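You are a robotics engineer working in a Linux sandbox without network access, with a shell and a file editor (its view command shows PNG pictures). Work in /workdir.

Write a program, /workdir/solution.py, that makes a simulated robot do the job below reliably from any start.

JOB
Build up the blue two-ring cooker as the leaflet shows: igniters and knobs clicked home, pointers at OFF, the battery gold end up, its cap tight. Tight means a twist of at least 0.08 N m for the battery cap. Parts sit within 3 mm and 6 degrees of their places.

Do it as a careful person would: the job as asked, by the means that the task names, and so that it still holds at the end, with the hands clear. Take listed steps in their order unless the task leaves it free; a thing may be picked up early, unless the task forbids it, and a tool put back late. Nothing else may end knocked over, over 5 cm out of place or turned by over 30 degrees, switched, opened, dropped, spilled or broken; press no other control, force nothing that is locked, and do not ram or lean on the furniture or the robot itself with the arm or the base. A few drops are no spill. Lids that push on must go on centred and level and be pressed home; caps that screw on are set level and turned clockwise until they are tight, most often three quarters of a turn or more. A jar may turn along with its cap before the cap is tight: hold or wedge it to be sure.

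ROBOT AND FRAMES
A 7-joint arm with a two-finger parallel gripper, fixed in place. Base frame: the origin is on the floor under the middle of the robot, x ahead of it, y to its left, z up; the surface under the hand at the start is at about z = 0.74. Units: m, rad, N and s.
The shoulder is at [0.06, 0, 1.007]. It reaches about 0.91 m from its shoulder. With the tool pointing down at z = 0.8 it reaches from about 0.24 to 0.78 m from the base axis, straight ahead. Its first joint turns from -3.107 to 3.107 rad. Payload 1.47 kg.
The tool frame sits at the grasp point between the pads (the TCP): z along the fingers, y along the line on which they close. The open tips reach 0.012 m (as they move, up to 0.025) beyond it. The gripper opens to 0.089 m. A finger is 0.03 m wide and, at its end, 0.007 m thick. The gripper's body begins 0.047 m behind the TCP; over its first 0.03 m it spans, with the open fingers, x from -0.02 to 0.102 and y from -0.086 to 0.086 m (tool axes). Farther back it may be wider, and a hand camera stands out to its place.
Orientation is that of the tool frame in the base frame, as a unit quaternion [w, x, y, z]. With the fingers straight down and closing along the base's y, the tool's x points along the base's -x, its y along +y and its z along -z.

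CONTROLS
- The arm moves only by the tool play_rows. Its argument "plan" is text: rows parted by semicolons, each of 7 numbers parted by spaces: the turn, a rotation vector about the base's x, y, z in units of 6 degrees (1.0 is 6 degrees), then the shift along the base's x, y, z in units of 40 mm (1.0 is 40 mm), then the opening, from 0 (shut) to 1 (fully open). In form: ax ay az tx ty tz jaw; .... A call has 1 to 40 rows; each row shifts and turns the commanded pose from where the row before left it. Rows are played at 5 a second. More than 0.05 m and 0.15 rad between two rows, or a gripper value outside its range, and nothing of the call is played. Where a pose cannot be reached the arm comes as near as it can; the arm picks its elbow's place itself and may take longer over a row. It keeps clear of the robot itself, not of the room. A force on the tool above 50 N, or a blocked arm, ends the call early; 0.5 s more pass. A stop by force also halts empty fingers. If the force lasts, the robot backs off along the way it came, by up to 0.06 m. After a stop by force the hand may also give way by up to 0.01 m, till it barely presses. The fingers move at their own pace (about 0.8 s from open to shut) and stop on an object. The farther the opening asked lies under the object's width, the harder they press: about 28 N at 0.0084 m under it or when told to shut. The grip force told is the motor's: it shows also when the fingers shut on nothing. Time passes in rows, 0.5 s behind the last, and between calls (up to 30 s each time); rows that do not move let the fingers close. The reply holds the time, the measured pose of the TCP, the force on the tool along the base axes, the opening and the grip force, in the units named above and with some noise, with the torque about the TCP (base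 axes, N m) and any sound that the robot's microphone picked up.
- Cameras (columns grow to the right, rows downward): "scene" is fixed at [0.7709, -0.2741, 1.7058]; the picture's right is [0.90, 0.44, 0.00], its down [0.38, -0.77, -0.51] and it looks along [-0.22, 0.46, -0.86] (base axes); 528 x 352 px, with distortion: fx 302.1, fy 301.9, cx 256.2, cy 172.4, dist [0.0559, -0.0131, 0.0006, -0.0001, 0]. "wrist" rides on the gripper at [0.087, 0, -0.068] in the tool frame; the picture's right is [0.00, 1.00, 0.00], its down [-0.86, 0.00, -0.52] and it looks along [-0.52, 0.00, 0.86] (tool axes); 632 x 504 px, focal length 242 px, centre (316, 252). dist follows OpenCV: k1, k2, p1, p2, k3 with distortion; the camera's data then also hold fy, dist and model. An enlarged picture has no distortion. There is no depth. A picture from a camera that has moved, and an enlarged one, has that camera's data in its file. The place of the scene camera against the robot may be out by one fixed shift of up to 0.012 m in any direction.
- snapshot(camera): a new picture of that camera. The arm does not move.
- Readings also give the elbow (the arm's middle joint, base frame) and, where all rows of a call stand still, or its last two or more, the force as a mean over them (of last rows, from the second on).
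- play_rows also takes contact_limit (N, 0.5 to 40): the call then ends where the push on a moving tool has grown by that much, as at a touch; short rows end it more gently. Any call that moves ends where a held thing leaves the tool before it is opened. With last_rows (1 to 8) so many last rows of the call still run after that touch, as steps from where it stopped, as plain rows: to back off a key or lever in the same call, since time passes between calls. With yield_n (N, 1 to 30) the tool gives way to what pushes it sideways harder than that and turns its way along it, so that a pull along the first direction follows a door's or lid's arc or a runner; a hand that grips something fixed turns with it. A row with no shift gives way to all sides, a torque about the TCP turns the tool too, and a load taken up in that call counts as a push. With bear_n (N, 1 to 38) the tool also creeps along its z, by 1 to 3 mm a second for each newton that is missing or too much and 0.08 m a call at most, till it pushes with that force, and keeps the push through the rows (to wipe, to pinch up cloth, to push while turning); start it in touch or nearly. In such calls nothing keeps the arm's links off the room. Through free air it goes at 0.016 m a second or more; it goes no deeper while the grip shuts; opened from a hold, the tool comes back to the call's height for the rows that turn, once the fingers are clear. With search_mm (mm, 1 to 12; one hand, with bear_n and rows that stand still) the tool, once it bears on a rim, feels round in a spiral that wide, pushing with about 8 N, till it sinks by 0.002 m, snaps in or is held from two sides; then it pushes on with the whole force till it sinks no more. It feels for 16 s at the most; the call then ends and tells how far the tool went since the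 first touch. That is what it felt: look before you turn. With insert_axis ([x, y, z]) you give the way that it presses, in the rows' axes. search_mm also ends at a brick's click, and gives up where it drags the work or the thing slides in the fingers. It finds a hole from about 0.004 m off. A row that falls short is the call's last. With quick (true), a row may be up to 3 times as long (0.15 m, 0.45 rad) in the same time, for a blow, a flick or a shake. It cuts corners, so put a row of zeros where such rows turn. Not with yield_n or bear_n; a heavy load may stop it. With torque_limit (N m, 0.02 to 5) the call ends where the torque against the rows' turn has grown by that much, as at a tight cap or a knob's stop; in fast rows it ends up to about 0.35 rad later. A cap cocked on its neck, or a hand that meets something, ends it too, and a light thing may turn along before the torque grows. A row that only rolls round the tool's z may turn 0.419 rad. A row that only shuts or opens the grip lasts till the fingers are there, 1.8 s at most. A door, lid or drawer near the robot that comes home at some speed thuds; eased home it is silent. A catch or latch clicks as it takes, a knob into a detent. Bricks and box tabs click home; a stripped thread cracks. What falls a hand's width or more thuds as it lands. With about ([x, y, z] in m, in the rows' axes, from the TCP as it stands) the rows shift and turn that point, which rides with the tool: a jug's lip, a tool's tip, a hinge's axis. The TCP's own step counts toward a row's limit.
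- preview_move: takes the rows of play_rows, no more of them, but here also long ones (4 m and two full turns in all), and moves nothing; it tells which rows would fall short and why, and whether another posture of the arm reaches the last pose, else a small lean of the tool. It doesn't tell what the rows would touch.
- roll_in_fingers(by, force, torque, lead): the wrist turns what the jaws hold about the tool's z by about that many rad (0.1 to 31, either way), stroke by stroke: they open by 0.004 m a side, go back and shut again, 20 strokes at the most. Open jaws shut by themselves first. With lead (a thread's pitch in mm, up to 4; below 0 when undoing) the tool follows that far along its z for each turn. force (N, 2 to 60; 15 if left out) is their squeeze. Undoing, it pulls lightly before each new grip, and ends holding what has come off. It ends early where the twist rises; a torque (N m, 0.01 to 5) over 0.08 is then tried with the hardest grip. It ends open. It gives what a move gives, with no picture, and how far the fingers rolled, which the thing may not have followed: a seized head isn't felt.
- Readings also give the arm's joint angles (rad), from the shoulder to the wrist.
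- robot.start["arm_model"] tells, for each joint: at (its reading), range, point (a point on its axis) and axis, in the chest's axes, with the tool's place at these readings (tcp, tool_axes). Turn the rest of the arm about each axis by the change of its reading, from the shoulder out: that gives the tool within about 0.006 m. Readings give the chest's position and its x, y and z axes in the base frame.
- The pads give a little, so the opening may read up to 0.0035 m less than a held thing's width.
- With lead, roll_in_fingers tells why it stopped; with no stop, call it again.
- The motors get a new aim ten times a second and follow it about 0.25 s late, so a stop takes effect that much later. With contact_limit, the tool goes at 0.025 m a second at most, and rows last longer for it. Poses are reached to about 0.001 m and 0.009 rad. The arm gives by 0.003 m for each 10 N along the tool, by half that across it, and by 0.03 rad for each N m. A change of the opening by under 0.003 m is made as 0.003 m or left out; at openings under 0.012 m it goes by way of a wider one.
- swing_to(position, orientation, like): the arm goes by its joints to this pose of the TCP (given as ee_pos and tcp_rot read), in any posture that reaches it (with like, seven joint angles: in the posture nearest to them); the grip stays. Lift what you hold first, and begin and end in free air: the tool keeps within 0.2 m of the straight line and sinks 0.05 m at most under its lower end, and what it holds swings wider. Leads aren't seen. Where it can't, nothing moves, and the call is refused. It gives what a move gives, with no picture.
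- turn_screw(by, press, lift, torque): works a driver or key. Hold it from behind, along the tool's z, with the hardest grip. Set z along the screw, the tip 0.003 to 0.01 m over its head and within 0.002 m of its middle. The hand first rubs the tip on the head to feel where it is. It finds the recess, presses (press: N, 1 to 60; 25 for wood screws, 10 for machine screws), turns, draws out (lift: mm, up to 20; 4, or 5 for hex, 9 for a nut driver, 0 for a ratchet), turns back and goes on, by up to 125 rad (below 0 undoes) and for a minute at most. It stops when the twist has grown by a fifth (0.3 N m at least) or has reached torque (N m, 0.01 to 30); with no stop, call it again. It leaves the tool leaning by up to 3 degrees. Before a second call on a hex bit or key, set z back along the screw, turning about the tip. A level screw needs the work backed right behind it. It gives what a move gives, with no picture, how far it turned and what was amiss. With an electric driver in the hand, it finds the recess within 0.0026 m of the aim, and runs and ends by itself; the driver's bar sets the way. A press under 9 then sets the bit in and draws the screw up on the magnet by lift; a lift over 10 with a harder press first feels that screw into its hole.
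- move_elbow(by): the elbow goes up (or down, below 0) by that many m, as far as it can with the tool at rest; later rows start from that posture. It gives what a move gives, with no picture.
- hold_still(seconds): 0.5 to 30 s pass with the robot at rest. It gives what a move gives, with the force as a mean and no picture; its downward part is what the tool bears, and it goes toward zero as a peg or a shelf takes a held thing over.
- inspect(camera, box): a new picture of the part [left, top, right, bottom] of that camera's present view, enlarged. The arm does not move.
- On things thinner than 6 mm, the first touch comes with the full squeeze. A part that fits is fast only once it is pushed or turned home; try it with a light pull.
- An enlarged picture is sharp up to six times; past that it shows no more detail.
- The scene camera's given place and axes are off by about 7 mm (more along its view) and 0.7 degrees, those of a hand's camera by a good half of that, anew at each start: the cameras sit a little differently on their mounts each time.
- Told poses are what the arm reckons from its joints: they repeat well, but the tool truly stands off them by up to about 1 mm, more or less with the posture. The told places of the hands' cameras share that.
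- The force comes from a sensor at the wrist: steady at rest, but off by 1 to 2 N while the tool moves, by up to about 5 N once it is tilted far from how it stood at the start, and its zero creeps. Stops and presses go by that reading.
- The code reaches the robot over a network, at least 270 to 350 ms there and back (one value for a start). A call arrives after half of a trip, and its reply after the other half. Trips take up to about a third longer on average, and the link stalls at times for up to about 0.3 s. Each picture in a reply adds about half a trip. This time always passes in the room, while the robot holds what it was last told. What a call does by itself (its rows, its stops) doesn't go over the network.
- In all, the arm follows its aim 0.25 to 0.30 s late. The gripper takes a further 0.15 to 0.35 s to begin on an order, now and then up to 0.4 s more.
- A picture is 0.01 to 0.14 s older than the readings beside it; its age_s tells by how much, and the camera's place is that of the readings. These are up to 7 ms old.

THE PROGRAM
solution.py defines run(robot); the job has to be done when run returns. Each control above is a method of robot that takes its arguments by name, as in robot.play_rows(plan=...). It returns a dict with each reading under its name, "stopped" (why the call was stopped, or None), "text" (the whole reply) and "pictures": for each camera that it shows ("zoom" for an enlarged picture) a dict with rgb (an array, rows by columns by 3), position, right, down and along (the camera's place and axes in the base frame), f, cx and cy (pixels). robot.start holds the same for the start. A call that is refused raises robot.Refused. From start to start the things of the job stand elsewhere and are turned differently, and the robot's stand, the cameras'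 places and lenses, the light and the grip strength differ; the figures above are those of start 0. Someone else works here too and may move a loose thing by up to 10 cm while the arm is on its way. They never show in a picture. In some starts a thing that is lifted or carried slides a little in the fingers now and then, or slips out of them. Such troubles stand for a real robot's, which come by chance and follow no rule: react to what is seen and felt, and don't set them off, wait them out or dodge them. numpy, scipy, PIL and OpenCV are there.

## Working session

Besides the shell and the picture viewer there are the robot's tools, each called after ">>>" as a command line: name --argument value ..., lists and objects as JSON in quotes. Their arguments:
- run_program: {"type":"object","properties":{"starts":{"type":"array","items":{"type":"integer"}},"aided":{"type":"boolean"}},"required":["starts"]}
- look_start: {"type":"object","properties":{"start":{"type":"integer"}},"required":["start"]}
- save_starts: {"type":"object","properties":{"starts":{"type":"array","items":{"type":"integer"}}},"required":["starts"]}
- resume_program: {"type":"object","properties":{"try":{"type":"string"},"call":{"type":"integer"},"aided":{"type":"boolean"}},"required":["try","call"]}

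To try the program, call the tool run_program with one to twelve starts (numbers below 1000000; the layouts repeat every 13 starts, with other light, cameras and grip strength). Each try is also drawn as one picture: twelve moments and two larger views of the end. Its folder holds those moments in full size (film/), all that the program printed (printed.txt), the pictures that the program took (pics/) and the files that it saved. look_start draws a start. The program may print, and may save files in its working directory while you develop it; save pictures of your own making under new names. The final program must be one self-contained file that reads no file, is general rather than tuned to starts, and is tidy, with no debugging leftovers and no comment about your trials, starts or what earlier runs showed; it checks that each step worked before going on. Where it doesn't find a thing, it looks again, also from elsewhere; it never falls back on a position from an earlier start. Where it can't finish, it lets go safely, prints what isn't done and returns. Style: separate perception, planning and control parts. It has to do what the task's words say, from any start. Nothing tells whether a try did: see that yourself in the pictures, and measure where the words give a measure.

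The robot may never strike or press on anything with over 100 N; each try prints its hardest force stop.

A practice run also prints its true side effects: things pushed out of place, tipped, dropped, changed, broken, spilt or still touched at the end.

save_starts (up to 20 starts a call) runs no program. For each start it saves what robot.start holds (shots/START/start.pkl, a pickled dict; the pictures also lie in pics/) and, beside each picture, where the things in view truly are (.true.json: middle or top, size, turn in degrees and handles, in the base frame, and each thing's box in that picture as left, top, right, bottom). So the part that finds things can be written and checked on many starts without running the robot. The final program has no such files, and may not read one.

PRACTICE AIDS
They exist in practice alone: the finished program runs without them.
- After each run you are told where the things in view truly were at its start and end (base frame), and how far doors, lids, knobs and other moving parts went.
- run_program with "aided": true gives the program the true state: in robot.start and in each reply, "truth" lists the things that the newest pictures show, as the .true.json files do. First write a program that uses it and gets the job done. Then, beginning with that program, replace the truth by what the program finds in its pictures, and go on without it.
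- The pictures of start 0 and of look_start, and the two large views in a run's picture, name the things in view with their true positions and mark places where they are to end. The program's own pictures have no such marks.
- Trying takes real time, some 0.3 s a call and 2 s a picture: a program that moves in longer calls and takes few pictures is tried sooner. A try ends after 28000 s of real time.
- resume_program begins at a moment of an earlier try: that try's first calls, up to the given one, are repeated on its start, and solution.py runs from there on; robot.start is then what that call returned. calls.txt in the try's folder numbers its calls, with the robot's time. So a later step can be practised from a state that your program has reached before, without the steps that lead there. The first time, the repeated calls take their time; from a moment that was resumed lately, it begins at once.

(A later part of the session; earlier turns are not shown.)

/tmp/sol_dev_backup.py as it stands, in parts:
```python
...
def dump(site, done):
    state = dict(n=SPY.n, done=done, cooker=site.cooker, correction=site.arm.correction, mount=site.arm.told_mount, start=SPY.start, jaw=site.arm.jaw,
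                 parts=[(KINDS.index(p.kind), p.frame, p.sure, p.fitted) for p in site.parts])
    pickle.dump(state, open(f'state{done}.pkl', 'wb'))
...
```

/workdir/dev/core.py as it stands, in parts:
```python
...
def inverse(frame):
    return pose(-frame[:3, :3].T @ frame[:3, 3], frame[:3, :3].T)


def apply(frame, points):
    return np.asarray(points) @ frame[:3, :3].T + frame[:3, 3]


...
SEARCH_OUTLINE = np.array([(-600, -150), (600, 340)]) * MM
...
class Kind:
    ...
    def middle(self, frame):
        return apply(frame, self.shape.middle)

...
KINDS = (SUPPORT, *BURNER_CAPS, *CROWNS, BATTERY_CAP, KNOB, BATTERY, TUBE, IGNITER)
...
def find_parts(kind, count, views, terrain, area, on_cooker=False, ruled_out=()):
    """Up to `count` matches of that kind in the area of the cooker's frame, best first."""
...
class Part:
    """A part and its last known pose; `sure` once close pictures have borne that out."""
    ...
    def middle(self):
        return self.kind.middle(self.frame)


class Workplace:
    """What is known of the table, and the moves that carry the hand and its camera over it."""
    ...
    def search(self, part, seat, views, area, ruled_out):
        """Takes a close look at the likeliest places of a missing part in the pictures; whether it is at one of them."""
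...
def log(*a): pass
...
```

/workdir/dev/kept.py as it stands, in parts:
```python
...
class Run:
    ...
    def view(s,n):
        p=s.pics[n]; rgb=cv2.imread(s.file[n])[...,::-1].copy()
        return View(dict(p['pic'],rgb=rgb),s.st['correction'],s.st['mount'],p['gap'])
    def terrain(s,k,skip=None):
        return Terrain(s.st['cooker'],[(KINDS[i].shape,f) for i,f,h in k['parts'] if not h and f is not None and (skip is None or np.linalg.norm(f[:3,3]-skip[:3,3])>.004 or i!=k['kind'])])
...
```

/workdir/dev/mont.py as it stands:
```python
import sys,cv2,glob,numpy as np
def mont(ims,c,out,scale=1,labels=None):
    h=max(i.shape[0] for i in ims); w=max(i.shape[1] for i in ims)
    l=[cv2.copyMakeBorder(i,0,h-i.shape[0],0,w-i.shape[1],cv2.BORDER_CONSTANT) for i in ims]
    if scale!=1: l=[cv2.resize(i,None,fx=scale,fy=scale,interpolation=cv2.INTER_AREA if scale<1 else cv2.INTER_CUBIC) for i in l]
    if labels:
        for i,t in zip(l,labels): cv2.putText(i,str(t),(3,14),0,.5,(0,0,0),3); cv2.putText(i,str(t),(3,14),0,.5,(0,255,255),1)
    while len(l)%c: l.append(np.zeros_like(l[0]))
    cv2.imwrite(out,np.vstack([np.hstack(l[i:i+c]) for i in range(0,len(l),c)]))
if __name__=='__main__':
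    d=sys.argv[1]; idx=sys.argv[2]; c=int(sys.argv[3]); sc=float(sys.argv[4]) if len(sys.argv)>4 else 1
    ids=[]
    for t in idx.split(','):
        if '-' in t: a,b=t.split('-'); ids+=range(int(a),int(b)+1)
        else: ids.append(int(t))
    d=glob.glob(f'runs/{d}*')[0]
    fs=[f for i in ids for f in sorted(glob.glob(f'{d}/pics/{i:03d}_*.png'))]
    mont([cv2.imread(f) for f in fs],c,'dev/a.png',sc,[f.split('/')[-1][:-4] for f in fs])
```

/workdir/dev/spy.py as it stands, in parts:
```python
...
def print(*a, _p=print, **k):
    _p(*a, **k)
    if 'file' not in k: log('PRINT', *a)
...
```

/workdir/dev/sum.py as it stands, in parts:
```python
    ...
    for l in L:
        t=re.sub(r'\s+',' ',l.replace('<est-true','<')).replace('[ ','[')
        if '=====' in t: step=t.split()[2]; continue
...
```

View /workdir/dev/a.png

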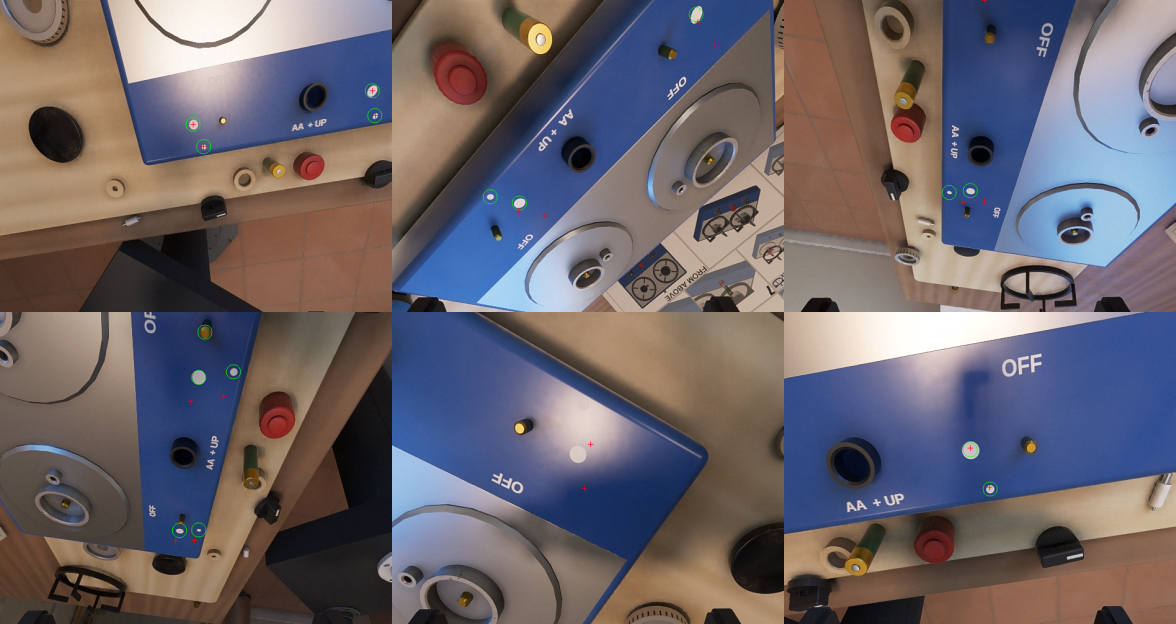

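```bash
cd /workdir/dev; cat > drops.py <<'E'
"""drops.py RUN: one line per drop or slip."""
from kept import *
import re
for d in sorted(glob.glob(f'/workdir/runs/{sys.argv[1]}*')):
    if not os.path.exists(d+'/states.pkl'): continue
    R=Run(d); L=open(d+'/log.txt').read().split('\n'); Ci=inverse(R.st['cooker']); step=None; ev=[]
    for l in L:
        m=re.match(r'\[(\d+)\] (.*)',l)
        if not m: continue
        if '=====' in l: step=int(l.split()[2])
        ev.append((int(m[1]),step,m[2]))
    for i,(n,s,t) in enumerate(ev):
        if 'PRINT' in t and ('dropped for' in t or 'slipped' in t or 'are empty' in t):
            txt=''; end=n
            for n2,s2,t2 in ev[i+1:]:
                if s2>s or 'PRINT' in t2 and ('dropped for' in t2 or 'slipped' in t2): break
                if s2!=s: continue
                end=n2
                if t2.startswith('search'): txt+='S'
                elif t2.startswith('measure'):
                    e=float(re.search(r' e (\S+)',t2)[1]); c=float(re.search(r' c (\S+)',t2)[1])
                    if e<.44 or c<.25: txt+='x'
                    else:
                        k=[k for k in R.kept if k['tag']=='measure' and k['n']==n2][0]; p=(apply(Ci,KINDS[k['kind']].middle(k['found']))*1000).round().astype(int)
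                        tl=re.search(r'tilt (\S+)>',t2); txt+=f" ({p[0]},{p[1]},{p[2]} t{tl[1] if tl else '?'})"
                elif t2.startswith('move'): txt+=' '+t2.split()[1]+t2.split()[3]
                elif 'PRINT' in t2 and 'BUILT' not in t2: txt+=' !'+t2.split(': ')[-1][:18]
            print(d[-2:],n,t[6:].split(':')[0][-14:],f'+{end-n}',txt[:150])
E
python3 drops.py 018
```

```text
39 227 right igniter +143 SxxSx (-106,17,4 t90/90) rest5.1 (-351,59,-48 t90/90) seat2.7 (54,121,21 t1/0) (54,121,19 t0/0)
39 599 ht mixing tube +75 S (60,34,7 t90/90) rest6.7 (48,4,10 t180/180) seat1.2 (85,121,16 t0/180)
39 691 large crown +48 S (-332,23,-36 t24/24) seat0.3 (-83,122,19 t0/0)
39 757 small crown +49 S (237,3,-43 t0/0) seat0.2 (85,121,19 t0/0)
39 975 ht pan support +51 S (231,123,3 t25/25) seat0.3 (85,122,27 t0/0)
39 1160 battery cap +74 S (7,-20,14 t0/0) seat0.1 (0,5,19 t0/0)
40 162 right igniter +64 S (289,-55,-48 t90/90) seat3.3 (53,121,21 t0/0) (53,121,20 t0/0)
40 244 ft mixing tube +48 S (-165,145,11 t0/0) seat0.9 (-84,122,15 t0/0)
40 346 large crown +96 S (-245,85,-44 t180/180) rest5.0xxS (-342,-8,-40 t9/9) seat0.2 (-84,122,20 t0/0)
40 460 small crown +56 S (345,-63,-43 t0/0) seat0.2 (84,122,20 t0/0)
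40 573 all burner cap +51 S (199,14,-45 t0/0) seat0.9 (84,122,30 t0/0)
40 808 left knob +80 S (-115,-22,10 t1/0) seat0.0 (-84,1,12 t1/0) (-84,1,12 t0/0)
41 83 left igniter +74 S (-367,-14,-48 t90/90) seat2.4 (-47,121,21 t0/0) (-46,121,20 t0/0)
41 201 right igniter +99 S (-338,-5,-48 t90/90) rest4.5 (-127,5,4 t90/90) seat2.1 (54,121,21 t2/0) (54,121,20 t0/0)
41 401 large crown +54 S (-223,57,-43 t0/0) seat0.2 (-84,122,20 t0/0)
41 473 small crown +50 S (251,68,-43 t0/0) seat0.2 (84,121,20 t0/0)
41 572 all burner cap +43 S (267,-13,-45 t0/0) seat1.0 (84,122,30 t0/0)
41 733 battery cap +78 S (11,-45,-39 t0/0) rest3.2 (-126,4,13 t0/0) seat0.1 (0,5,19 t0/0)
41 829 left knob +237 S (-99,-90,-41 t125/124) rest9.4 !its place can't be (-99,-91,-41 t123/123) rest9.3 !its place can't be (-99,-91,-41 t123/123) rest9.6 !its place can'
43 108 left igniter +67 S (-131,8,4 t90/90) seat2.0 (-47,121,21 t0/0) (-47,121,20 t0/0)
43 341 large crown +46 S (-296,-34,-43 t0/0) seat0.2 (-84,122,20 t0/0)
43 405 small crown +207 SxSxx (-438,75,-25 t9/9) (318,182,-24 t0/0) (-245,1,-45 t0/0) (259,-5,-45 t1/0) (85,-65,-39 t0/0) (-145,-72,-41 t1/0) (158,-84,-41 t1/0) (-60,-72,-27 
43 663 all burner cap +44 S (153,73,7 t0/0) seat0.0 (83,121,28 t0/0)
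43 725 ft pan support +44 S (-314,87,-24 t0/0) seat0.0 (-84,122,27 t0/0)
43 819 battery +70 S (-20,-69,-45 t90/90) rest5.7 (-383,5,-46 t89/90) seat3.0 (0,5,1 t0/0)
43 999 right knob +83 S (105,-24,11 t0/0) seat0.0 (84,0,13 t1/0) (84,0,12 t1/0)
45 118 left igniter +154 SxxSxxx (76,81,9 t90/90) rest4.8 (224,92,-48 t90/90) seat2.3 (-47,121,21 t0/0) (-47,121,20 t0/0)
45 290 right igniter +92 S (237,53,-48 t90/90) rest6.7 (224,90,-48 t90/90) seat2.3 (54,121,21 t1/0) (53,121,20 t0/0)
45 503 small crown +49 S (161,87,9 t0/0) seat0.2 (83,121,20 t0/0)
45 605 all burner cap +51 S (197,74,-45 t0/0) seat0.9 (83,121,30 t1/0)
45 720 ht pan support +157 SS (60,-72,-39 t0/0) (-118,-68,-42 t1/0) (145,-72,-41 t0/0) (-60,-129,-57 t90/90)SS !PRINT GAVE UP the 
45 1053 right knob +67 S (132,-55,-41 t1/0) seat1.1 (84,0,13 t1/0) (84,0,11 t1/0)
46 188 right igniter +68 S (-40,28,4 t90/90) seat2.4 (53,121,21 t1/0) (54,121,20 t0/0)
46 274 ft mixing tube +46 S (-294,77,-41 t0/0) seat0.9 (-84,121,16 t0/0)
46 338 ht mixing tube +196 SxSx (-440,96,-26 t9/9) (409,131,-25 t0/0) (-290,11,-45 t0/0) (247,24,-45 t0/0) (-368,-90,-43 t0/0) (425,-60,-44 t0/0) (57,-94,-39 t0/0) (-220,-23,-41
46 585 small crown +49 S (124,105,14 t0/0) seat0.2 (85,122,20 t0/0)
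46 652 rge burner cap +50 S (-202,64,-45 t0/0) seat0.9 (-84,122,30 t0/0)
46 720 all burner cap +127 S (206,73,-46 t180/180) !no way to take it  (206,73,-46 t180/180) !no way to take it  (206,73,-46 t180/180) !no way to take it  (206,73,-46 t180/180) 
46 896 ht pan support +45 S (301,62,-24 t0/0) seat0.0 (83,121,28 t0/0)
46 992 battery cap +77 S (52,-45,-39 t0/0) rest3.0 (-287,-4,-39 t0/0) seat0.1 (0,5,19 t0/0)
46 1146 right knob +237 S (110,-87,-41 t126/126) rest8.4 !its place can't be (110,-87,-41 t126/126) rest8.3 !its place can't be (111,-87,-41 t126/126) rest8.2 !its place can'
47 141 right igniter +65 S (148,-2,4 t90/90) seat2.0 (54,121,21 t1/0) (53,121,20 t0/0)
47 311 ht mixing tube +199 SxxSx (-371,151,-24 t0/0) (410,136,-24 t0/0) (-290,10,-45 t0/0) (258,22,-45 t0/0) (-423,-46,-43 t0/0) (360,-82,-43 t0/0) (123,-85,-38 t0/0) (-164,-83,
47 593 rge burner cap +78 S (-218,72,-46 t180/180) rest6.1 (285,-51,-23 t90/90) seat1.8 (-85,120,30 t0/0)
47 689 all burner cap +75 S (197,64,-46 t180/180) rest6.7 (311,-50,-31 t90/90) seat2.3 (83,122,30 t0/0)
47 818 ht pan support +49 S (236,120,2 t23/23) seat0.3 (83,121,27 t0/0)
47 886 battery +43 S (-18,-37,-27 t0/0) seat1.8 (0,5,1 t0/0)
47 981 left knob +80 S (-152,-70,-41 t0/0) seat0.4 (-84,0,13 t1/0) (-84,0,12 t0/0)
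47 1079 right knob +240 S (121,-79,-41 t127/126) rest8.8 !its place can't be (119,-79,-41 t126/126) rest8.8 !its place can't be (119,-79,-41 t127/126) rest9.0 !its place can'
48 245 ft mixing tube +187 SSx (-375,213,-27 t8/8) (264,116,-24 t0/0) (-248,13,-46 t1/0) (249,-19,-45 t1/0) (-348,42,-43 t0/0) (370,-89,-43 t0/0) (60,-72,-39 t0/0) (-104,-67,-41
48 477 ht mixing tube +43 S (99,81,16 t0/0) seat1.2 (84,121,16 t0/0)
48 570 small crown +52 S (125,90,13 t0/0) seat0.2 (84,121,20 t0/0)
48 673 all burner cap +51 S (113,97,19 t36/36) seat1.1 (83,121,30 t0/0)
48 873 left knob +191 S (-99,-57,-41 t126/126) rest12.3 !its place can't be (-98,-58,-41 t126/126) rest13.0 !its place can't be (-99,-58,-41 t127/126) rest12.4 !its place c
49 393 rge burner cap +50 S (-216,45,-45 t0/0) seat1.2 (-83,121,30 t0/0)
49 628 left knob +71 S (-125,-48,-41 t1/0) seat1.9 (-84,0,13 t2/0) (-84,0,11 t1/0)
50 159 right igniter +61 S (129,46,4 t90/90) seat3.4 (53,121,21 t1/0) (53,121,20 t0/0)
50 238 ft mixing tube +68 S (-160,160,8 t90/90) rest6.6 (-382,60,-41 t0/180) seat0.9 (-84,120,16 t0/180)
50 528 ft pan support +45 S (-291,150,-25 t0/0) seat0.0 (-84,121,27 t0/0)
50 658 battery cap +56 S (39,-75,-39 t1/0) seat0.5 (0,5,19 t0/0)
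51 109 left igniter +50 S (-87,77,9 t91/90) seat2.1 (-47,121,20 t0/0)
51 177 right igniter +90 S (162,-83,-48 t90/90) rest7.2 (-129,4,4 t90/90) seat2.1 (53,121,21 t2/0) (53,121,20 t0/0)
51 285 ft mixing tube +44 S (-138,70,11 t0/0) seat0.9 (-85,121,15 t0/0)
51 347 ht mixing tube +46 S (137,-1,10 t0/0) seat1.2 (84,121,16 t0/0)
51 452 small crown +43 S (299,39,-43 t0/0) seat0.2 (83,121,19 t0/0)
51 513 rge burner cap +48 S (-144,88,11 t10/10) seat0.9 (-85,122,30 t0/0)
51 666 ht pan support +53 S (234,87,3 t24/24) seat0.1 (83,122,27 t0/0)
51 738 battery +92 S (-39,-59,-45 t90/90) rest11.5 (-351,-33,-27 t0/0) seat1.1 (-1,5,1 t0/0)
51 920 right knob +69 S (166,-75,-41 t1/0) seat0.1 (84,0,13 t1/0) (84,1,12 t0/0)
```

```bash
cd /workdir; f(){ awk -v a=$2 -v b=$3 -F'[][]' '$2>=a && $2<=b' runs/$1/log.txt | grep -v swing | sed 's/<est-true/</; s/  */ /g; s/\[ /[/g' | cut -c1-170; }; f 018_start39 226 600 | grep -vE 'hover|at grasp|gripped|fixture|press' | head -60
```

```text
[226] DROP row 22 of 39 [-134.6 18.5 53.1]
[227] PRINT right igniter: dropped for practice
[238] search igniter ['0.26/0.40', '0.21/0.40', '0.20/0.40', '0.17/0.40', '0.14/0.40'] < [-58.8 7. -3.2] tilt 90/90>
[244] measure igniter e 0.16 c 0.40 moved [-0.4 0. -1.3] < [-59.3 6.9 -4.4] tilt 91/90>
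[250] measure igniter e 0.22 c 0.40 moved [1.4 -0.4 -1.1] < [46.1 -99.9 -7.8] tilt 79/90>
[283] search igniter ['0.45/0.40', '0.39/0.40', '0.31/0.40', '0.26/0.40', '0.20/0.40'] < [-17.2 -13.4 -5.8] tilt 6/90>
[289] measure igniter e 0.02 c 0.40 moved [0.8 0.5 0.3] < [-16.2 -12.9 -5.5] tilt 7/90>
[295] measure igniter e 0.56 c 0.40 moved [-1. -1. 0.8] < [1.4 -0.8 -1.2] tilt 90/90>
[295] move rest cost 5.1 w 9 tilt 0
[308] hold e 0.46 shift [-0.7 0.2 -0.9] turn [-0. -0.1 -0.1] < [2.1 -1.6 0.5] tilt 90/90>
[312] set down [-0.5 -0.4 0.8] [-0.2 -0.5 0.9]
[320] measure igniter e 0.50 c 0.74 moved [0.1 1.2 -1.5] < [0.9 -1. -0.1] tilt 90/90>
[320] move seat cost 2.7 w 9 tilt 60
[334] hold e 0.51 shift [0.2 0.2 0.7] turn [0.4 -0.2 -0.2] < [0.5 -0.9 -0.2] tilt 0/1>
[340] lowered [0.4 0.1 5.8] lift 0.0 [-0.6 0.2 0. ]
[342] pushed [-0.1 0.1 -0.1] 4.9
[342] eased in [-0.6 -0.3 0.9] [-0.1 0.1 -0.1]
[350] measure igniter e 0.58 c 0.40 moved [0.7 0. 0.2] < [0.7 -1.3 -0.8] tilt 1/0>
[350] misfit 0.3 1.2 0.9 [0.5 -0.1 1.2]
[362] SOUND snap
[362] pushed [-4.2 -2.1 13.6] 1.4
[370] measure igniter e 0.64 c 0.40 moved [-0.2 0.1 -1.4] < [0.5 -1.2 -0.1] tilt 0/0>
[370] misfit 0.1 -0.1 0.2 [0.2 -0.1 -0.1]
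[370] ===== 2 left mixing tube clock 706.6
[376] measure mixing tube e 0.33 c 0.03 moved [-2.5 8.3 0.1] < [-63.5 172.6 -2.7] tilt 97/0>
[383] measure mixing tube e 0.13 c 0.08 moved [0.4 0.2 -1.1] < [-60.6 164.5 -3.9] tilt 80/0>
[392] search mixing tube ['0.36/0.76', '0.43/0.03', '0.21/0.18', '0.24/0.08', '0.23/0.05'] < [2. -0.9 0.3] tilt 1/0>
[398] measure mixing tube e 0.26 c 0.96 moved [-0.6 0.3 -0.6] < [1.4 -0.6 -0.3] tilt 0/0>
[404] measure mixing tube e 0.19 c 0.04 moved [-1.6 -0.3 -1.7] < [-146.1 60.6 -15.9] tilt 103/0>
[437] search mixing tube ['0.24/0.40', '0.20/0.33', '0.28/0.01', '0.24/0.00', '0.22/0.00'] < [241. -207.8 7.5] tilt 177/0>
[443] measure mixing tube e 0.03 c 0.01 moved [0.7 0.6 -0.4] < [241.6 -207.2 7.1] tilt 174/0>
[449] measure pan support e 0.66 c 0.96 moved [-0.2 0.3 -0.9] < [1.2 -0.8 -0.3] tilt 8/8>
[455] measure pan support e 0.67 c 0.96 moved [-0. 0.1 0.2] < [0.8 -1.7 0.6] tilt 0/0>
[461] measure large burner cap e 0.77 c 0.91 moved [-0.2 -0.1 -0.8] < [1.2 -0.8 -0.3] tilt 0/0>
[467] measure small burner cap e 0.74 c 0.91 moved [0.2 0.4 -0.3] < [0.7 -1.2 -0.3] tilt 0/0>
[473] measure large crown e 0.64 c 0.71 moved [-0.2 -0.1 0. ] < [1.2 -0.4 -0.2] tilt 0/0>
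[479] measure small crown e 0.70 c 0.84 moved [-0.1 0.2 0.2] < [0.5 -1.1 -0.1] tilt 0/0>
[485] measure battery cap e 0.65 c 0.83 moved [-0.5 -0. -0.6] < [0.2 -0.7 -0.8] tilt 0/0>
[491] measure knob e 0.57 c 0.96 moved [-0.2 -0.5 -0.4] < [1.3 -1.1 -0.3] tilt 41/40>
[497] measure knob e 0.59 c 1.00 moved [-0.3 -0. -0.2] < [0.3 -0.8 -0.5] tilt 41/40>
[503] measure battery e 0.24 c 0.22 moved [-4.9 11.2 -25. ] < [-256.7 245.6 -15.3] tilt 8/0>
[509] measure mixing tube e 0.74 c 0.68 moved [-0.1 0.1 0.2] < [0.8 -1. -0.7] tilt 90/90>
[542] search mixing tube ['0.44/0.00', '0.17/0.03', '0.18/0.00', '0.12/0.11', '0.10/0.00'] < [-161. 399.9 13.4] tilt 92/90>
[575] search mixing tube ['0.53/0.00', '0.22/0.44', '0.35/0.00', '0.18/0.00', '0.16/0.00'] < [-90.3 355.6 12. ] tilt 83/90>
[581] measure mixing tube e 0.08 c 0.02 moved [-0.8 -0.6 -1.5] < [269.9 -242.9 4. ] tilt 1/0>
[581] PRINT GAVE UP the mixing tube was not found
[581] ===== 3 right mixing tube clock 1115.3
[587] measure mixing tube e 0.72 c 0.85 moved [-0.1 0.1 0.1] < [0.7 -1. -0.6] tilt 90/90>
[587] move rest cost 9.0 w 16 tilt 23
[598] DROP row 16 of 51 [64.6 51.5 60.8]
[599] PRINT right mixing tube: dropped for practice
```

```bash
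cd /workdir; f(){ echo "# $1"; awk -v a=$2 -v b=$3 -F'[][]' '$2>=a && $2<=b' runs/$1/log.txt | grep -v swing | sed 's/<est-true/</; s/  */ /g; s/\[ /[/g' | cut -c1-170 | grep -E 'DROP|search|SOUND|STOP|PRINT|measure '"$4"; }; f 018_start46 330 535 mixing; f 018_start47 305 512 mixing; f 018_start48 240 435 mixing; f 018_start43 400 615 'small crown'; f 018_start45 690 880 pan
```

```text
# 018_start46
[337] DROP row 15 of 18 [84. 119.9 80.8]
[338] PRINT right mixing tube: dropped for practice
[349] search mixing tube ['0.45/0.00', '0.27/0.00', '0.25/0.00', '0.13/0.00', '0.13/0.00'] < [-51.8 -153.7 -19.8] tilt 87/39>
[355] measure mixing tube e 0.26 c 0.00 moved [-1.5 0.9 1.7] < [-53.4 -152.7 -18.1] tilt 95/39>
[388] search mixing tube ['0.44/0.00', '0.28/0.00', '0.23/0.00', '0.15/0.06', '0.15/0.00'] < [105.9 12.3 -57.6] tilt 92/39>
[394] measure mixing tube e 0.40 c 0.00 moved [-3.8 3.8 -3.1] < [102.1 16.1 -60.7] tilt 85/39>
[488] search mixing tube ['0.55/0.00', '0.32/0.00', '0.29/0.00', '0.20/0.04', '0.21/0.01'] < [26.8 85.4 -59.7] tilt 90/0>
[494] measure mixing tube e 0.34 c 0.00 moved [-6.7 7.4 15.6] < [20.1 92.8 -44.1] tilt 75/0>
[528] search mixing tube ['0.70/0.00', '0.36/0.00', '0.24/0.09', '0.27/0.00', '0.22/0.00'] < [250.8 -484.3 -73.4] tilt 80/39>
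[534] measure mixing tube e 0.04 c 0.00 moved [1.1 0.1 -2.3] < [-45.5 -133.6 2.1] tilt 8/0>
[534] PRINT GAVE UP the mixing tube was not found
# 018_start47
[310] DROP row 7 of 12 [99. 117.2 84.3]
[311] SOUND thud, thud
[311] PRINT right mixing tube: dropped for practice
[326] search mixing tube ['0.42/0.00', '0.41/0.00', '0.30/0.00', '0.28/0.00', '0.19/0.00'] < [138.8 -43.2 -18.7] tilt 96/0>
[332] measure mixing tube e 0.10 c 0.00 moved [-3.3 0.5 -1.2] < [135.5 -42.7 -19.8] tilt 74/0>
[338] measure mixing tube e 0.25 c 0.00 moved [-0.5 0.7 -0.2] < [-6. -192.7 -25.3] tilt 59/0>
[371] search mixing tube ['0.38/0.00', '0.33/0.01', '0.28/0.00', '0.26/0.00', '0.26/0.00'] < [-13.9 109.4 -62.2] tilt 94/0>
[377] measure mixing tube e 0.32 c 0.00 moved [2.7 -1.3 -3.5] < [-11.2 108.2 -65.7] tilt 86/0>
[471] search mixing tube ['0.25/0.00', '0.21/0.03', '0.21/0.00', '0.18/0.06', '0.18/0.00'] < [-28.4 -148.7 -0.7] tilt 160/0>
[504] search mixing tube ['0.40/0.00', '0.34/0.00', '0.25/0.08', '0.28/0.00', '0.13/0.00'] < [72.6 -174.2 -11.5] tilt 78/0>
[510] measure mixing tube e 0.24 c 0.00 moved [-7.3 7.7 2.6] < [65.3 -166.5 -8.9] tilt 96/0>
[510] PRINT GAVE UP the mixing tube was not found
# 018_start48
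[244] DROP row 8 of 24 [-220.1 17.4 54.5]
[245] PRINT left mixing tube: dropped for practice
[256] search mixing tube ['0.35/0.00', '0.33/0.00', '0.32/0.00', '0.25/0.00', '0.25/0.00'] < [174.2 57.3 -15.4] tilt 80/0>
[293] search mixing tube ['0.37/0.00', '0.30/0.00', '0.28/0.00', '0.27/0.00', '0.22/0.00'] < [-174. 329.9 -27.8] tilt 115/0>
[299] measure mixing tube e 0.26 c 0.00 moved [6.5 8.5 -2.4] < [-167.6 338.5 -30.2] tilt 76/0>
[365] measure mixing tube e 0.70 c 0.73 moved [0.1 -0.5 -0.6] < [-0.3 -0.5 0.4] tilt 90/90>
[399] search mixing tube ['0.34/0.00', '0.34/0.00', '0.29/0.00', '0.28/0.00', '0.28/0.00'] < [241.3 56.3 -25.7] tilt 87/0>
[432] search mixing tube ['0.35/0.00', '0.33/0.00', '0.27/0.00', '0.22/0.00', '0.16/0.00'] < [36.9 -77. -17.5] tilt 93/0>
[432] PRINT GAVE UP the mixing tube was not found
# 018_start43
[404] DROP row 16 of 26 [149.3 72.3 66.3]
[405] PRINT small crown: dropped for practice
[422] search small crown ['0.36/0.35', '0.15/0.40', '0.15/0.10', '0.08/0.40', '0.07/0.09'] < [-0.2 -0.7 -0.4] tilt 91/90>
[428] measure small crown e 0.56 c 0.18 moved [-0. 0.2 1.1] < [-0.2 -0.5 0.7] tilt 90/90>
[461] search small crown ['0.57/0.40', '0.20/0.44', '0.22/0.29', '0.13/0.40', '0.11/0.53'] < [-151.4 350.4 71. ] tilt 86/90>
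[467] measure small crown e 0.33 c 0.24 moved [12.8 4.8 -22.1] < [-138.6 355.2 48.8] tilt 90/90>
[473] measure small crown e 0.16 c 0.49 moved [-0.7 1.3 13.8] < [-54.5 264.8 15. ] tilt 92/90>
[554] search small crown ['0.23/0.94', '0.22/1.00', '0.24/0.40', '0.19/0.40', '0.08/0.40'] < [379.2 -177. -19.5] tilt 47/90>
[557] measure small crown e 0.05 c 0.03 moved [0.1 3.1 -1.1] < [379.3 -173.9 -20.6] tilt 32/90>
[563] measure small crown e 0.12 c 0.57 moved [1.1 -1.8 -1.6] < [295.9 -266.4 -23.5] tilt 49/90>
[569] measure small crown e 0.07 c 0.40 moved [-3. -0.3 -2. ] < [-150.3 349.4 51.8] tilt 101/90>
[606] search small crown ['0.30/0.40', '0.17/0.40', '0.15/0.40', '0.15/0.40', '0.12/0.40'] < [-100.3 207.1 53.1] tilt 101/90>
[612] measure small crown e 0.05 c 0.40 moved [-2.5 -0.2 1.2] < [-102.8 206.9 54.4] tilt 103/90>
[612] PRINT GAVE UP the small crown was not found
# 018_start45
[702] measure pan support e 0.66 c 0.84 moved [-0.1 0.3 -0.2] < [0.7 0.8 0.7] tilt 0/0>
[708] measure pan support e 0.68 c 0.92 moved [0.3 -0.1 0.6] < [1.5 0.8 0.6] tilt 0/0>
[719] SOUND thud
[719] DROP row 19 of 22 [49. 87.6 131.3]
[720] PRINT right pan support: dropped for practice
[740] measure pan support e 0.66 c 0.77 moved [0.1 -0.1 0.3] < [0.8 0.7 1. ] tilt 0/0>
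[749] search pan support ['0.27/0.08', '0.09/0.32', '0.10/0.24', '0.04/0.12'] < [85.4 13. -43.6] tilt 12/0>
[782] search pan support ['0.14/0.60', '0.22/0.15', '0.20/0.07', '0.17/0.05', '0.14/0.07'] < [-17.9 78. 8.9] tilt 9/0>
[843] search pan support ['0.10/0.32', '0.13/0.00', '0.05/0.12', '0.03/0.25', '0.03/0.00'] < [-122.7 -35.7 22.1] tilt 18/0>
[877] search pan support ['0.11/0.48', '0.10/0.12', '0.08/0.22', '0.08/0.11', '0.08/0.00'] < [-15.9 -71.8 21.9] tilt 18/0>
[877] PRINT GAVE UP the pan support was not found
```

```bash
cd /workdir/dev; cat raw.py; cat > where.py <<'E'
"""where.py RUN name a b: true places (cooker frame) of things with that word in the pictures of calls a..b"""
from kept import *
R=Run('/workdir/runs/'+sys.argv[1]); Ci=inverse(R.st['cooker']); last={}
for n in sorted(R.pics):
    if int(sys.argv[3])<=n<=int(sys.argv[4]):
        for t in R.pics[n]['truth'] or []:
            if sys.argv[2] in t['name']:
                p=tuple((apply(Ci,t['centre'])*1000/4).round().astype(int)*4); last.setdefault((t['name'],str([int(x) for x in p]),t.get('tilt')),[]).append(n)
for k,v in last.items(): print(k,v[:22])
E
python3 where.py 018_start39 tube 0 580; python3 where.py 018_start39 battery 0 1000;  python3 where.py 018_start46 tube 338 535; python3 where.py 018_start48 tube 200 1200;  python3 where.py 018_start45 support 720 880
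```

```text
"""raw.py RUN:n ...: the pictures without marks"""
from kept import *
ims=[];L=[];RS={}
for a in sys.argv[1:]:
    r,n=a.split(':'); R=RS.setdefault(r,None) or Run('/workdir/runs/'+r); RS[r]=R
    m=max(m for m in R.pics if m<=int(n)); ims.append(np.ascontiguousarray(R.view(m).rgb[...,::-1])); L.append(r[-2:]+':%d'%m)
mont(ims,min(3,len(ims)),'/workdir/dev/a.png',.62,L)
('mixing tube', '[-444, -72, -52]', 0) [4, 8, 12, 16, 19, 22, 25, 28, 31, 34, 37, 40, 43, 46, 49, 52, 55, 58, 61, 64, 67, 70]
('mixing tube', '[452, 44, -56]', 90) [4, 8, 12, 16, 19, 22, 25, 28, 31, 34, 37, 40, 43, 46, 49, 52, 55, 58, 61, 64, 67, 70]
('igniter battery', '[-100, -60, -28]', 0) [4, 8, 12, 16, 19, 22, 25, 28, 31, 34, 37, 40, 43, 46, 49, 52, 55, 58, 61, 64, 67, 70]
('battery cap', '[64, -88, -40]', 0) [4, 8, 12, 16, 19, 22, 25, 28, 31, 34, 37, 40, 43, 46, 49, 52, 55, 58, 61, 64, 67, 70]
('mixing tube', '[-84, 120, 16]', 0) [343, 346, 349, 352, 355, 358, 361, 364, 367, 370, 373, 376, 379, 382, 385, 388, 391, 394, 397, 401, 404, 407]
('mixing tube', '[88, 128, 16]', 39) [343, 346, 349, 352, 355, 358, 361, 364, 367, 370, 373, 376, 379, 382, 385, 388, 391, 394, 397, 401, 404, 407]
('mixing tube', '[-336, -68, -40]', 0) [203, 206, 224, 227, 230, 233, 237]
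('mixing tube', '[292, -116, -56]', 90) [203, 206, 224, 227, 230, 233, 237, 250, 253, 256, 259, 262, 269, 272, 275, 278, 281, 284, 287, 290, 293, 296]
('mixing tube', '[-248, 4, -28]', 0) [250, 253, 256, 259, 262, 269, 272, 275, 278, 281, 284, 287, 290, 293, 296, 299, 302, 305, 308, 311, 314, 317]
('mixing tube', '[124, 4, 40]', 1) [453]
('mixing tube', '[128, 4, 12]', 0) [462, 465, 469]
('mixing tube', '[100, 80, 16]', 0) [482, 485, 488, 491, 494, 498]
('mixing tube', '[84, 120, 52]', 1) [507]
('mixing tube', '[84, 124, 16]', 0) [517, 520, 523, 526, 530, 539, 549, 552, 555, 558, 562, 575, 578, 581, 584, 587, 590, 593, 597, 606, 619, 622]
('mixing tube', '[-92, 128, 80]', 0) [642]
('mixing tube', '[-92, 128, 48]', 0) [652, 655, 658, 661, 665, 678, 681, 684, 687, 690, 693, 696, 700, 709, 721, 724, 852, 855, 858, 861, 865, 878]
('mixing tube', '[-96, 128, 48]', 0) [727, 730, 734, 743, 753, 756, 759, 762, 766, 775, 785, 788, 791, 794, 798, 807, 818, 821, 824, 827, 831, 840]
('round pan support', '[-84, 120, 28]', 0) [725, 728, 731, 734, 737, 740, 743, 746, 749, 752, 755, 758, 761, 764, 767, 770, 773, 776, 779, 782, 785, 789]
('round pan support', '[84, 120, 28]', 0) [725, 728, 731, 734, 737, 740, 743, 746, 749, 752, 755, 758, 761, 764, 767, 770, 773, 776, 779, 782, 785, 789]
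```

```bash
cd /workdir/dev; python3 raw.py 018_start39:395 018_start39:398 018_start46:343 018_start48:250 018_start43:425 018_start43:428
```

```text
(no output)
```

View /workdir/dev/a.png

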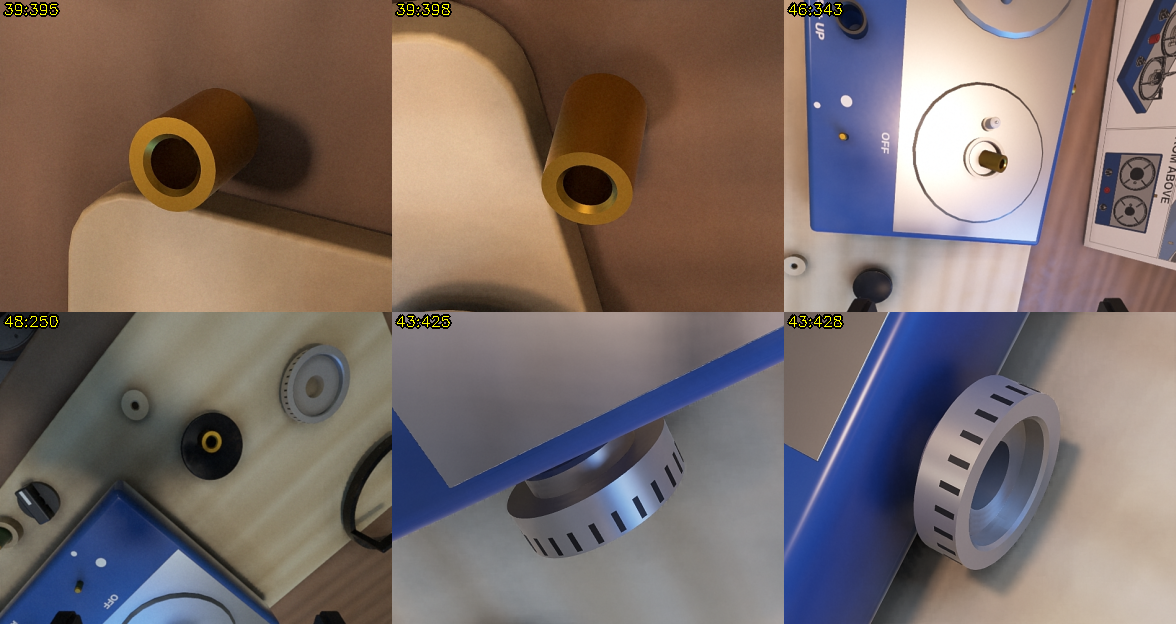

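```bash
cd /workdir/dev; cat > s1.py <<'E'
"""Re-runs the survey on the recorded pictures of aided runs."""
from kept import *
from multiprocessing import Pool
NAMES={'large crown': 'large burner crown', 'small crown': 'small burner crown', 'pan support': 'round pan support', 'battery': 'igniter battery', 'igniter': 'spark igniter', 'knob': 'control knob'}
def one(d):
    R=Run(d); n0=R.states[0]['n']; ns=[n for n in sorted(R.pics) if n<=n0][-10:]; V=[R.view(n) for n in ns]
    truth=[t for n in ns for t in R.pics[n]['truth'] or []]
    site=Workplace.__new__(Workplace); site.cooker=R.st['cooker']; site.parts=[]; site.held=None; out=[]
    for kind in KINDS:
        ms=find_parts(kind,kind.count,V,site.terrain(),SEARCH_OUTLINE); site.parts+=[Part(kind,m.frame) for m in ms[:kind.count]]
        T=np.array([t['centre'] for t in truth if t['name']==NAMES.get(kind.name,kind.name)])
        for i,m in enumerate(ms):
            e=np.linalg.norm(T-kind.middle(m.frame),axis=1).min()*1000 if len(T) else 999
            out.append((d[-11:],kind.name,i<kind.count,e,m.edges,m.colours,m.score,apply(inverse(site.cooker),kind.middle(m.frame))*1000))
    return out
if __name__=='__main__':
    D=[d for p in sys.argv[1].split(',') for d in sorted(glob.glob('/workdir/runs/'+p+'*')) if os.path.exists(d+'/states.pkl')]
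    O=sum(Pool(2).map(one,D,1),[]); pickle.dump(O,open('/tmp/s1.pkl','wb')); np.set_printoptions(precision=2)
    for o in O:
        if o[2]!=(o[3]<10): print(*o[:3],'err %.0f e%.2f c%.2f s%.2f'%o[3:7],o[7].round())
    for k in KINDS: print(k.name,'true',np.sort([o[6] for o in O if o[1]==k.name and o[3]<10])[:6],'false',np.sort([o[6] for o in O if o[1]==k.name and o[3]>=10])[-4:])
E
export OMP_NUM_THREADS=1 OPENBLAS_NUM_THREADS=1; time python3 s1.py 017,018
```

```text
Still running in the background as job /tmp/bash_jobs.1000/8b538eb92fa7 (pid 7000).
```

```bash
J=/tmp/bash_jobs.1000/8b538eb92fa7; cat $J/rc 2>/dev/null; cat $J/stdout $J/stderr
```

```text
0
017_start26 battery True err 345 e0.75 c0.50 s0.75 [-444.  -72.  -30.]
017_start26 mixing tube True err 83 e0.37 c0.00 s0.19 [-443. -153.  -48.]
017_start30 igniter True err 123 e0.27 c0.65 s0.29 [ 85. -86. -54.]
017_start30 igniter False err 1 e0.23 c0.74 s0.25 [193. -27. -48.]
017_start31 battery cap True err 15 e0.39 c0.80 s0.43 [  17. -131.  -36.]
017_start31 battery False err 0 e0.48 c0.91 s0.53 [ -61. -128.  -57.]
017_start32 battery False err 1 e0.50 c1.00 s0.55 [ -60. -129.  -57.]
017_start32 battery False err 3 e0.49 c0.93 s0.54 [ -59. -129.  -59.]
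017_start32 battery False err 0 e0.47 c0.88 s0.52 [ -60. -128.  -57.]
017_start37 igniter True err 254 e0.34 c0.67 s0.37 [313. 219. -54.]
017_start37 igniter False err 2 e0.33 c0.69 s0.36 [-201.  -46.  -49.]
018_start39 battery True err 344 e0.65 c0.49 s0.64 [-443.  -71.  -17.]
018_start39 mixing tube True err 175 e0.31 c0.11 s0.19 [-602.    3.  -56.]
018_start39 igniter True err 270 e0.37 c0.40 s0.33 [-457. -166.  -55.]
018_start39 igniter False err 2 e0.25 c0.60 s0.28 [-233.  -14.  -48.]
pan support true [0.6  0.64 0.65 0.65 0.68 0.68] false [0.04 0.04 0.05 0.07]
large burner cap true [0.75 0.76 0.76 0.76 0.77 0.78] false []
small burner cap true [0.74 0.76 0.81 0.81 0.81 0.82] false [0.24 0.24 0.25 0.27]
large crown true [0.52 0.64 0.65 0.65 0.66 0.66] false [0.13 0.16 0.2  0.22]
small crown true [0.53 0.56 0.57 0.58 0.62 0.62] false [0.18 0.18 0.19 0.23]
battery cap true [0.58 0.62 0.63 0.64 0.69 0.7 ] false [0.13 0.13 0.13 0.43]
knob true [0.55 0.55 0.55 0.56 0.56 0.57] false [0.26 0.27 0.38 0.39]
battery true [0.52 0.53 0.54 0.55 0.55 0.56] false [0.38 0.47 0.64 0.75]
mixing tube true [0.36 0.41 0.56 0.57 0.58 0.59] false [0.25 0.25 0.27 0.31]
igniter true [0.25 0.28 0.3  0.31 0.32 0.32] false [0.35 0.35 0.36 0.37]

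real	9m42.833s
user	18m36.997s
sys	0m1.170s
```

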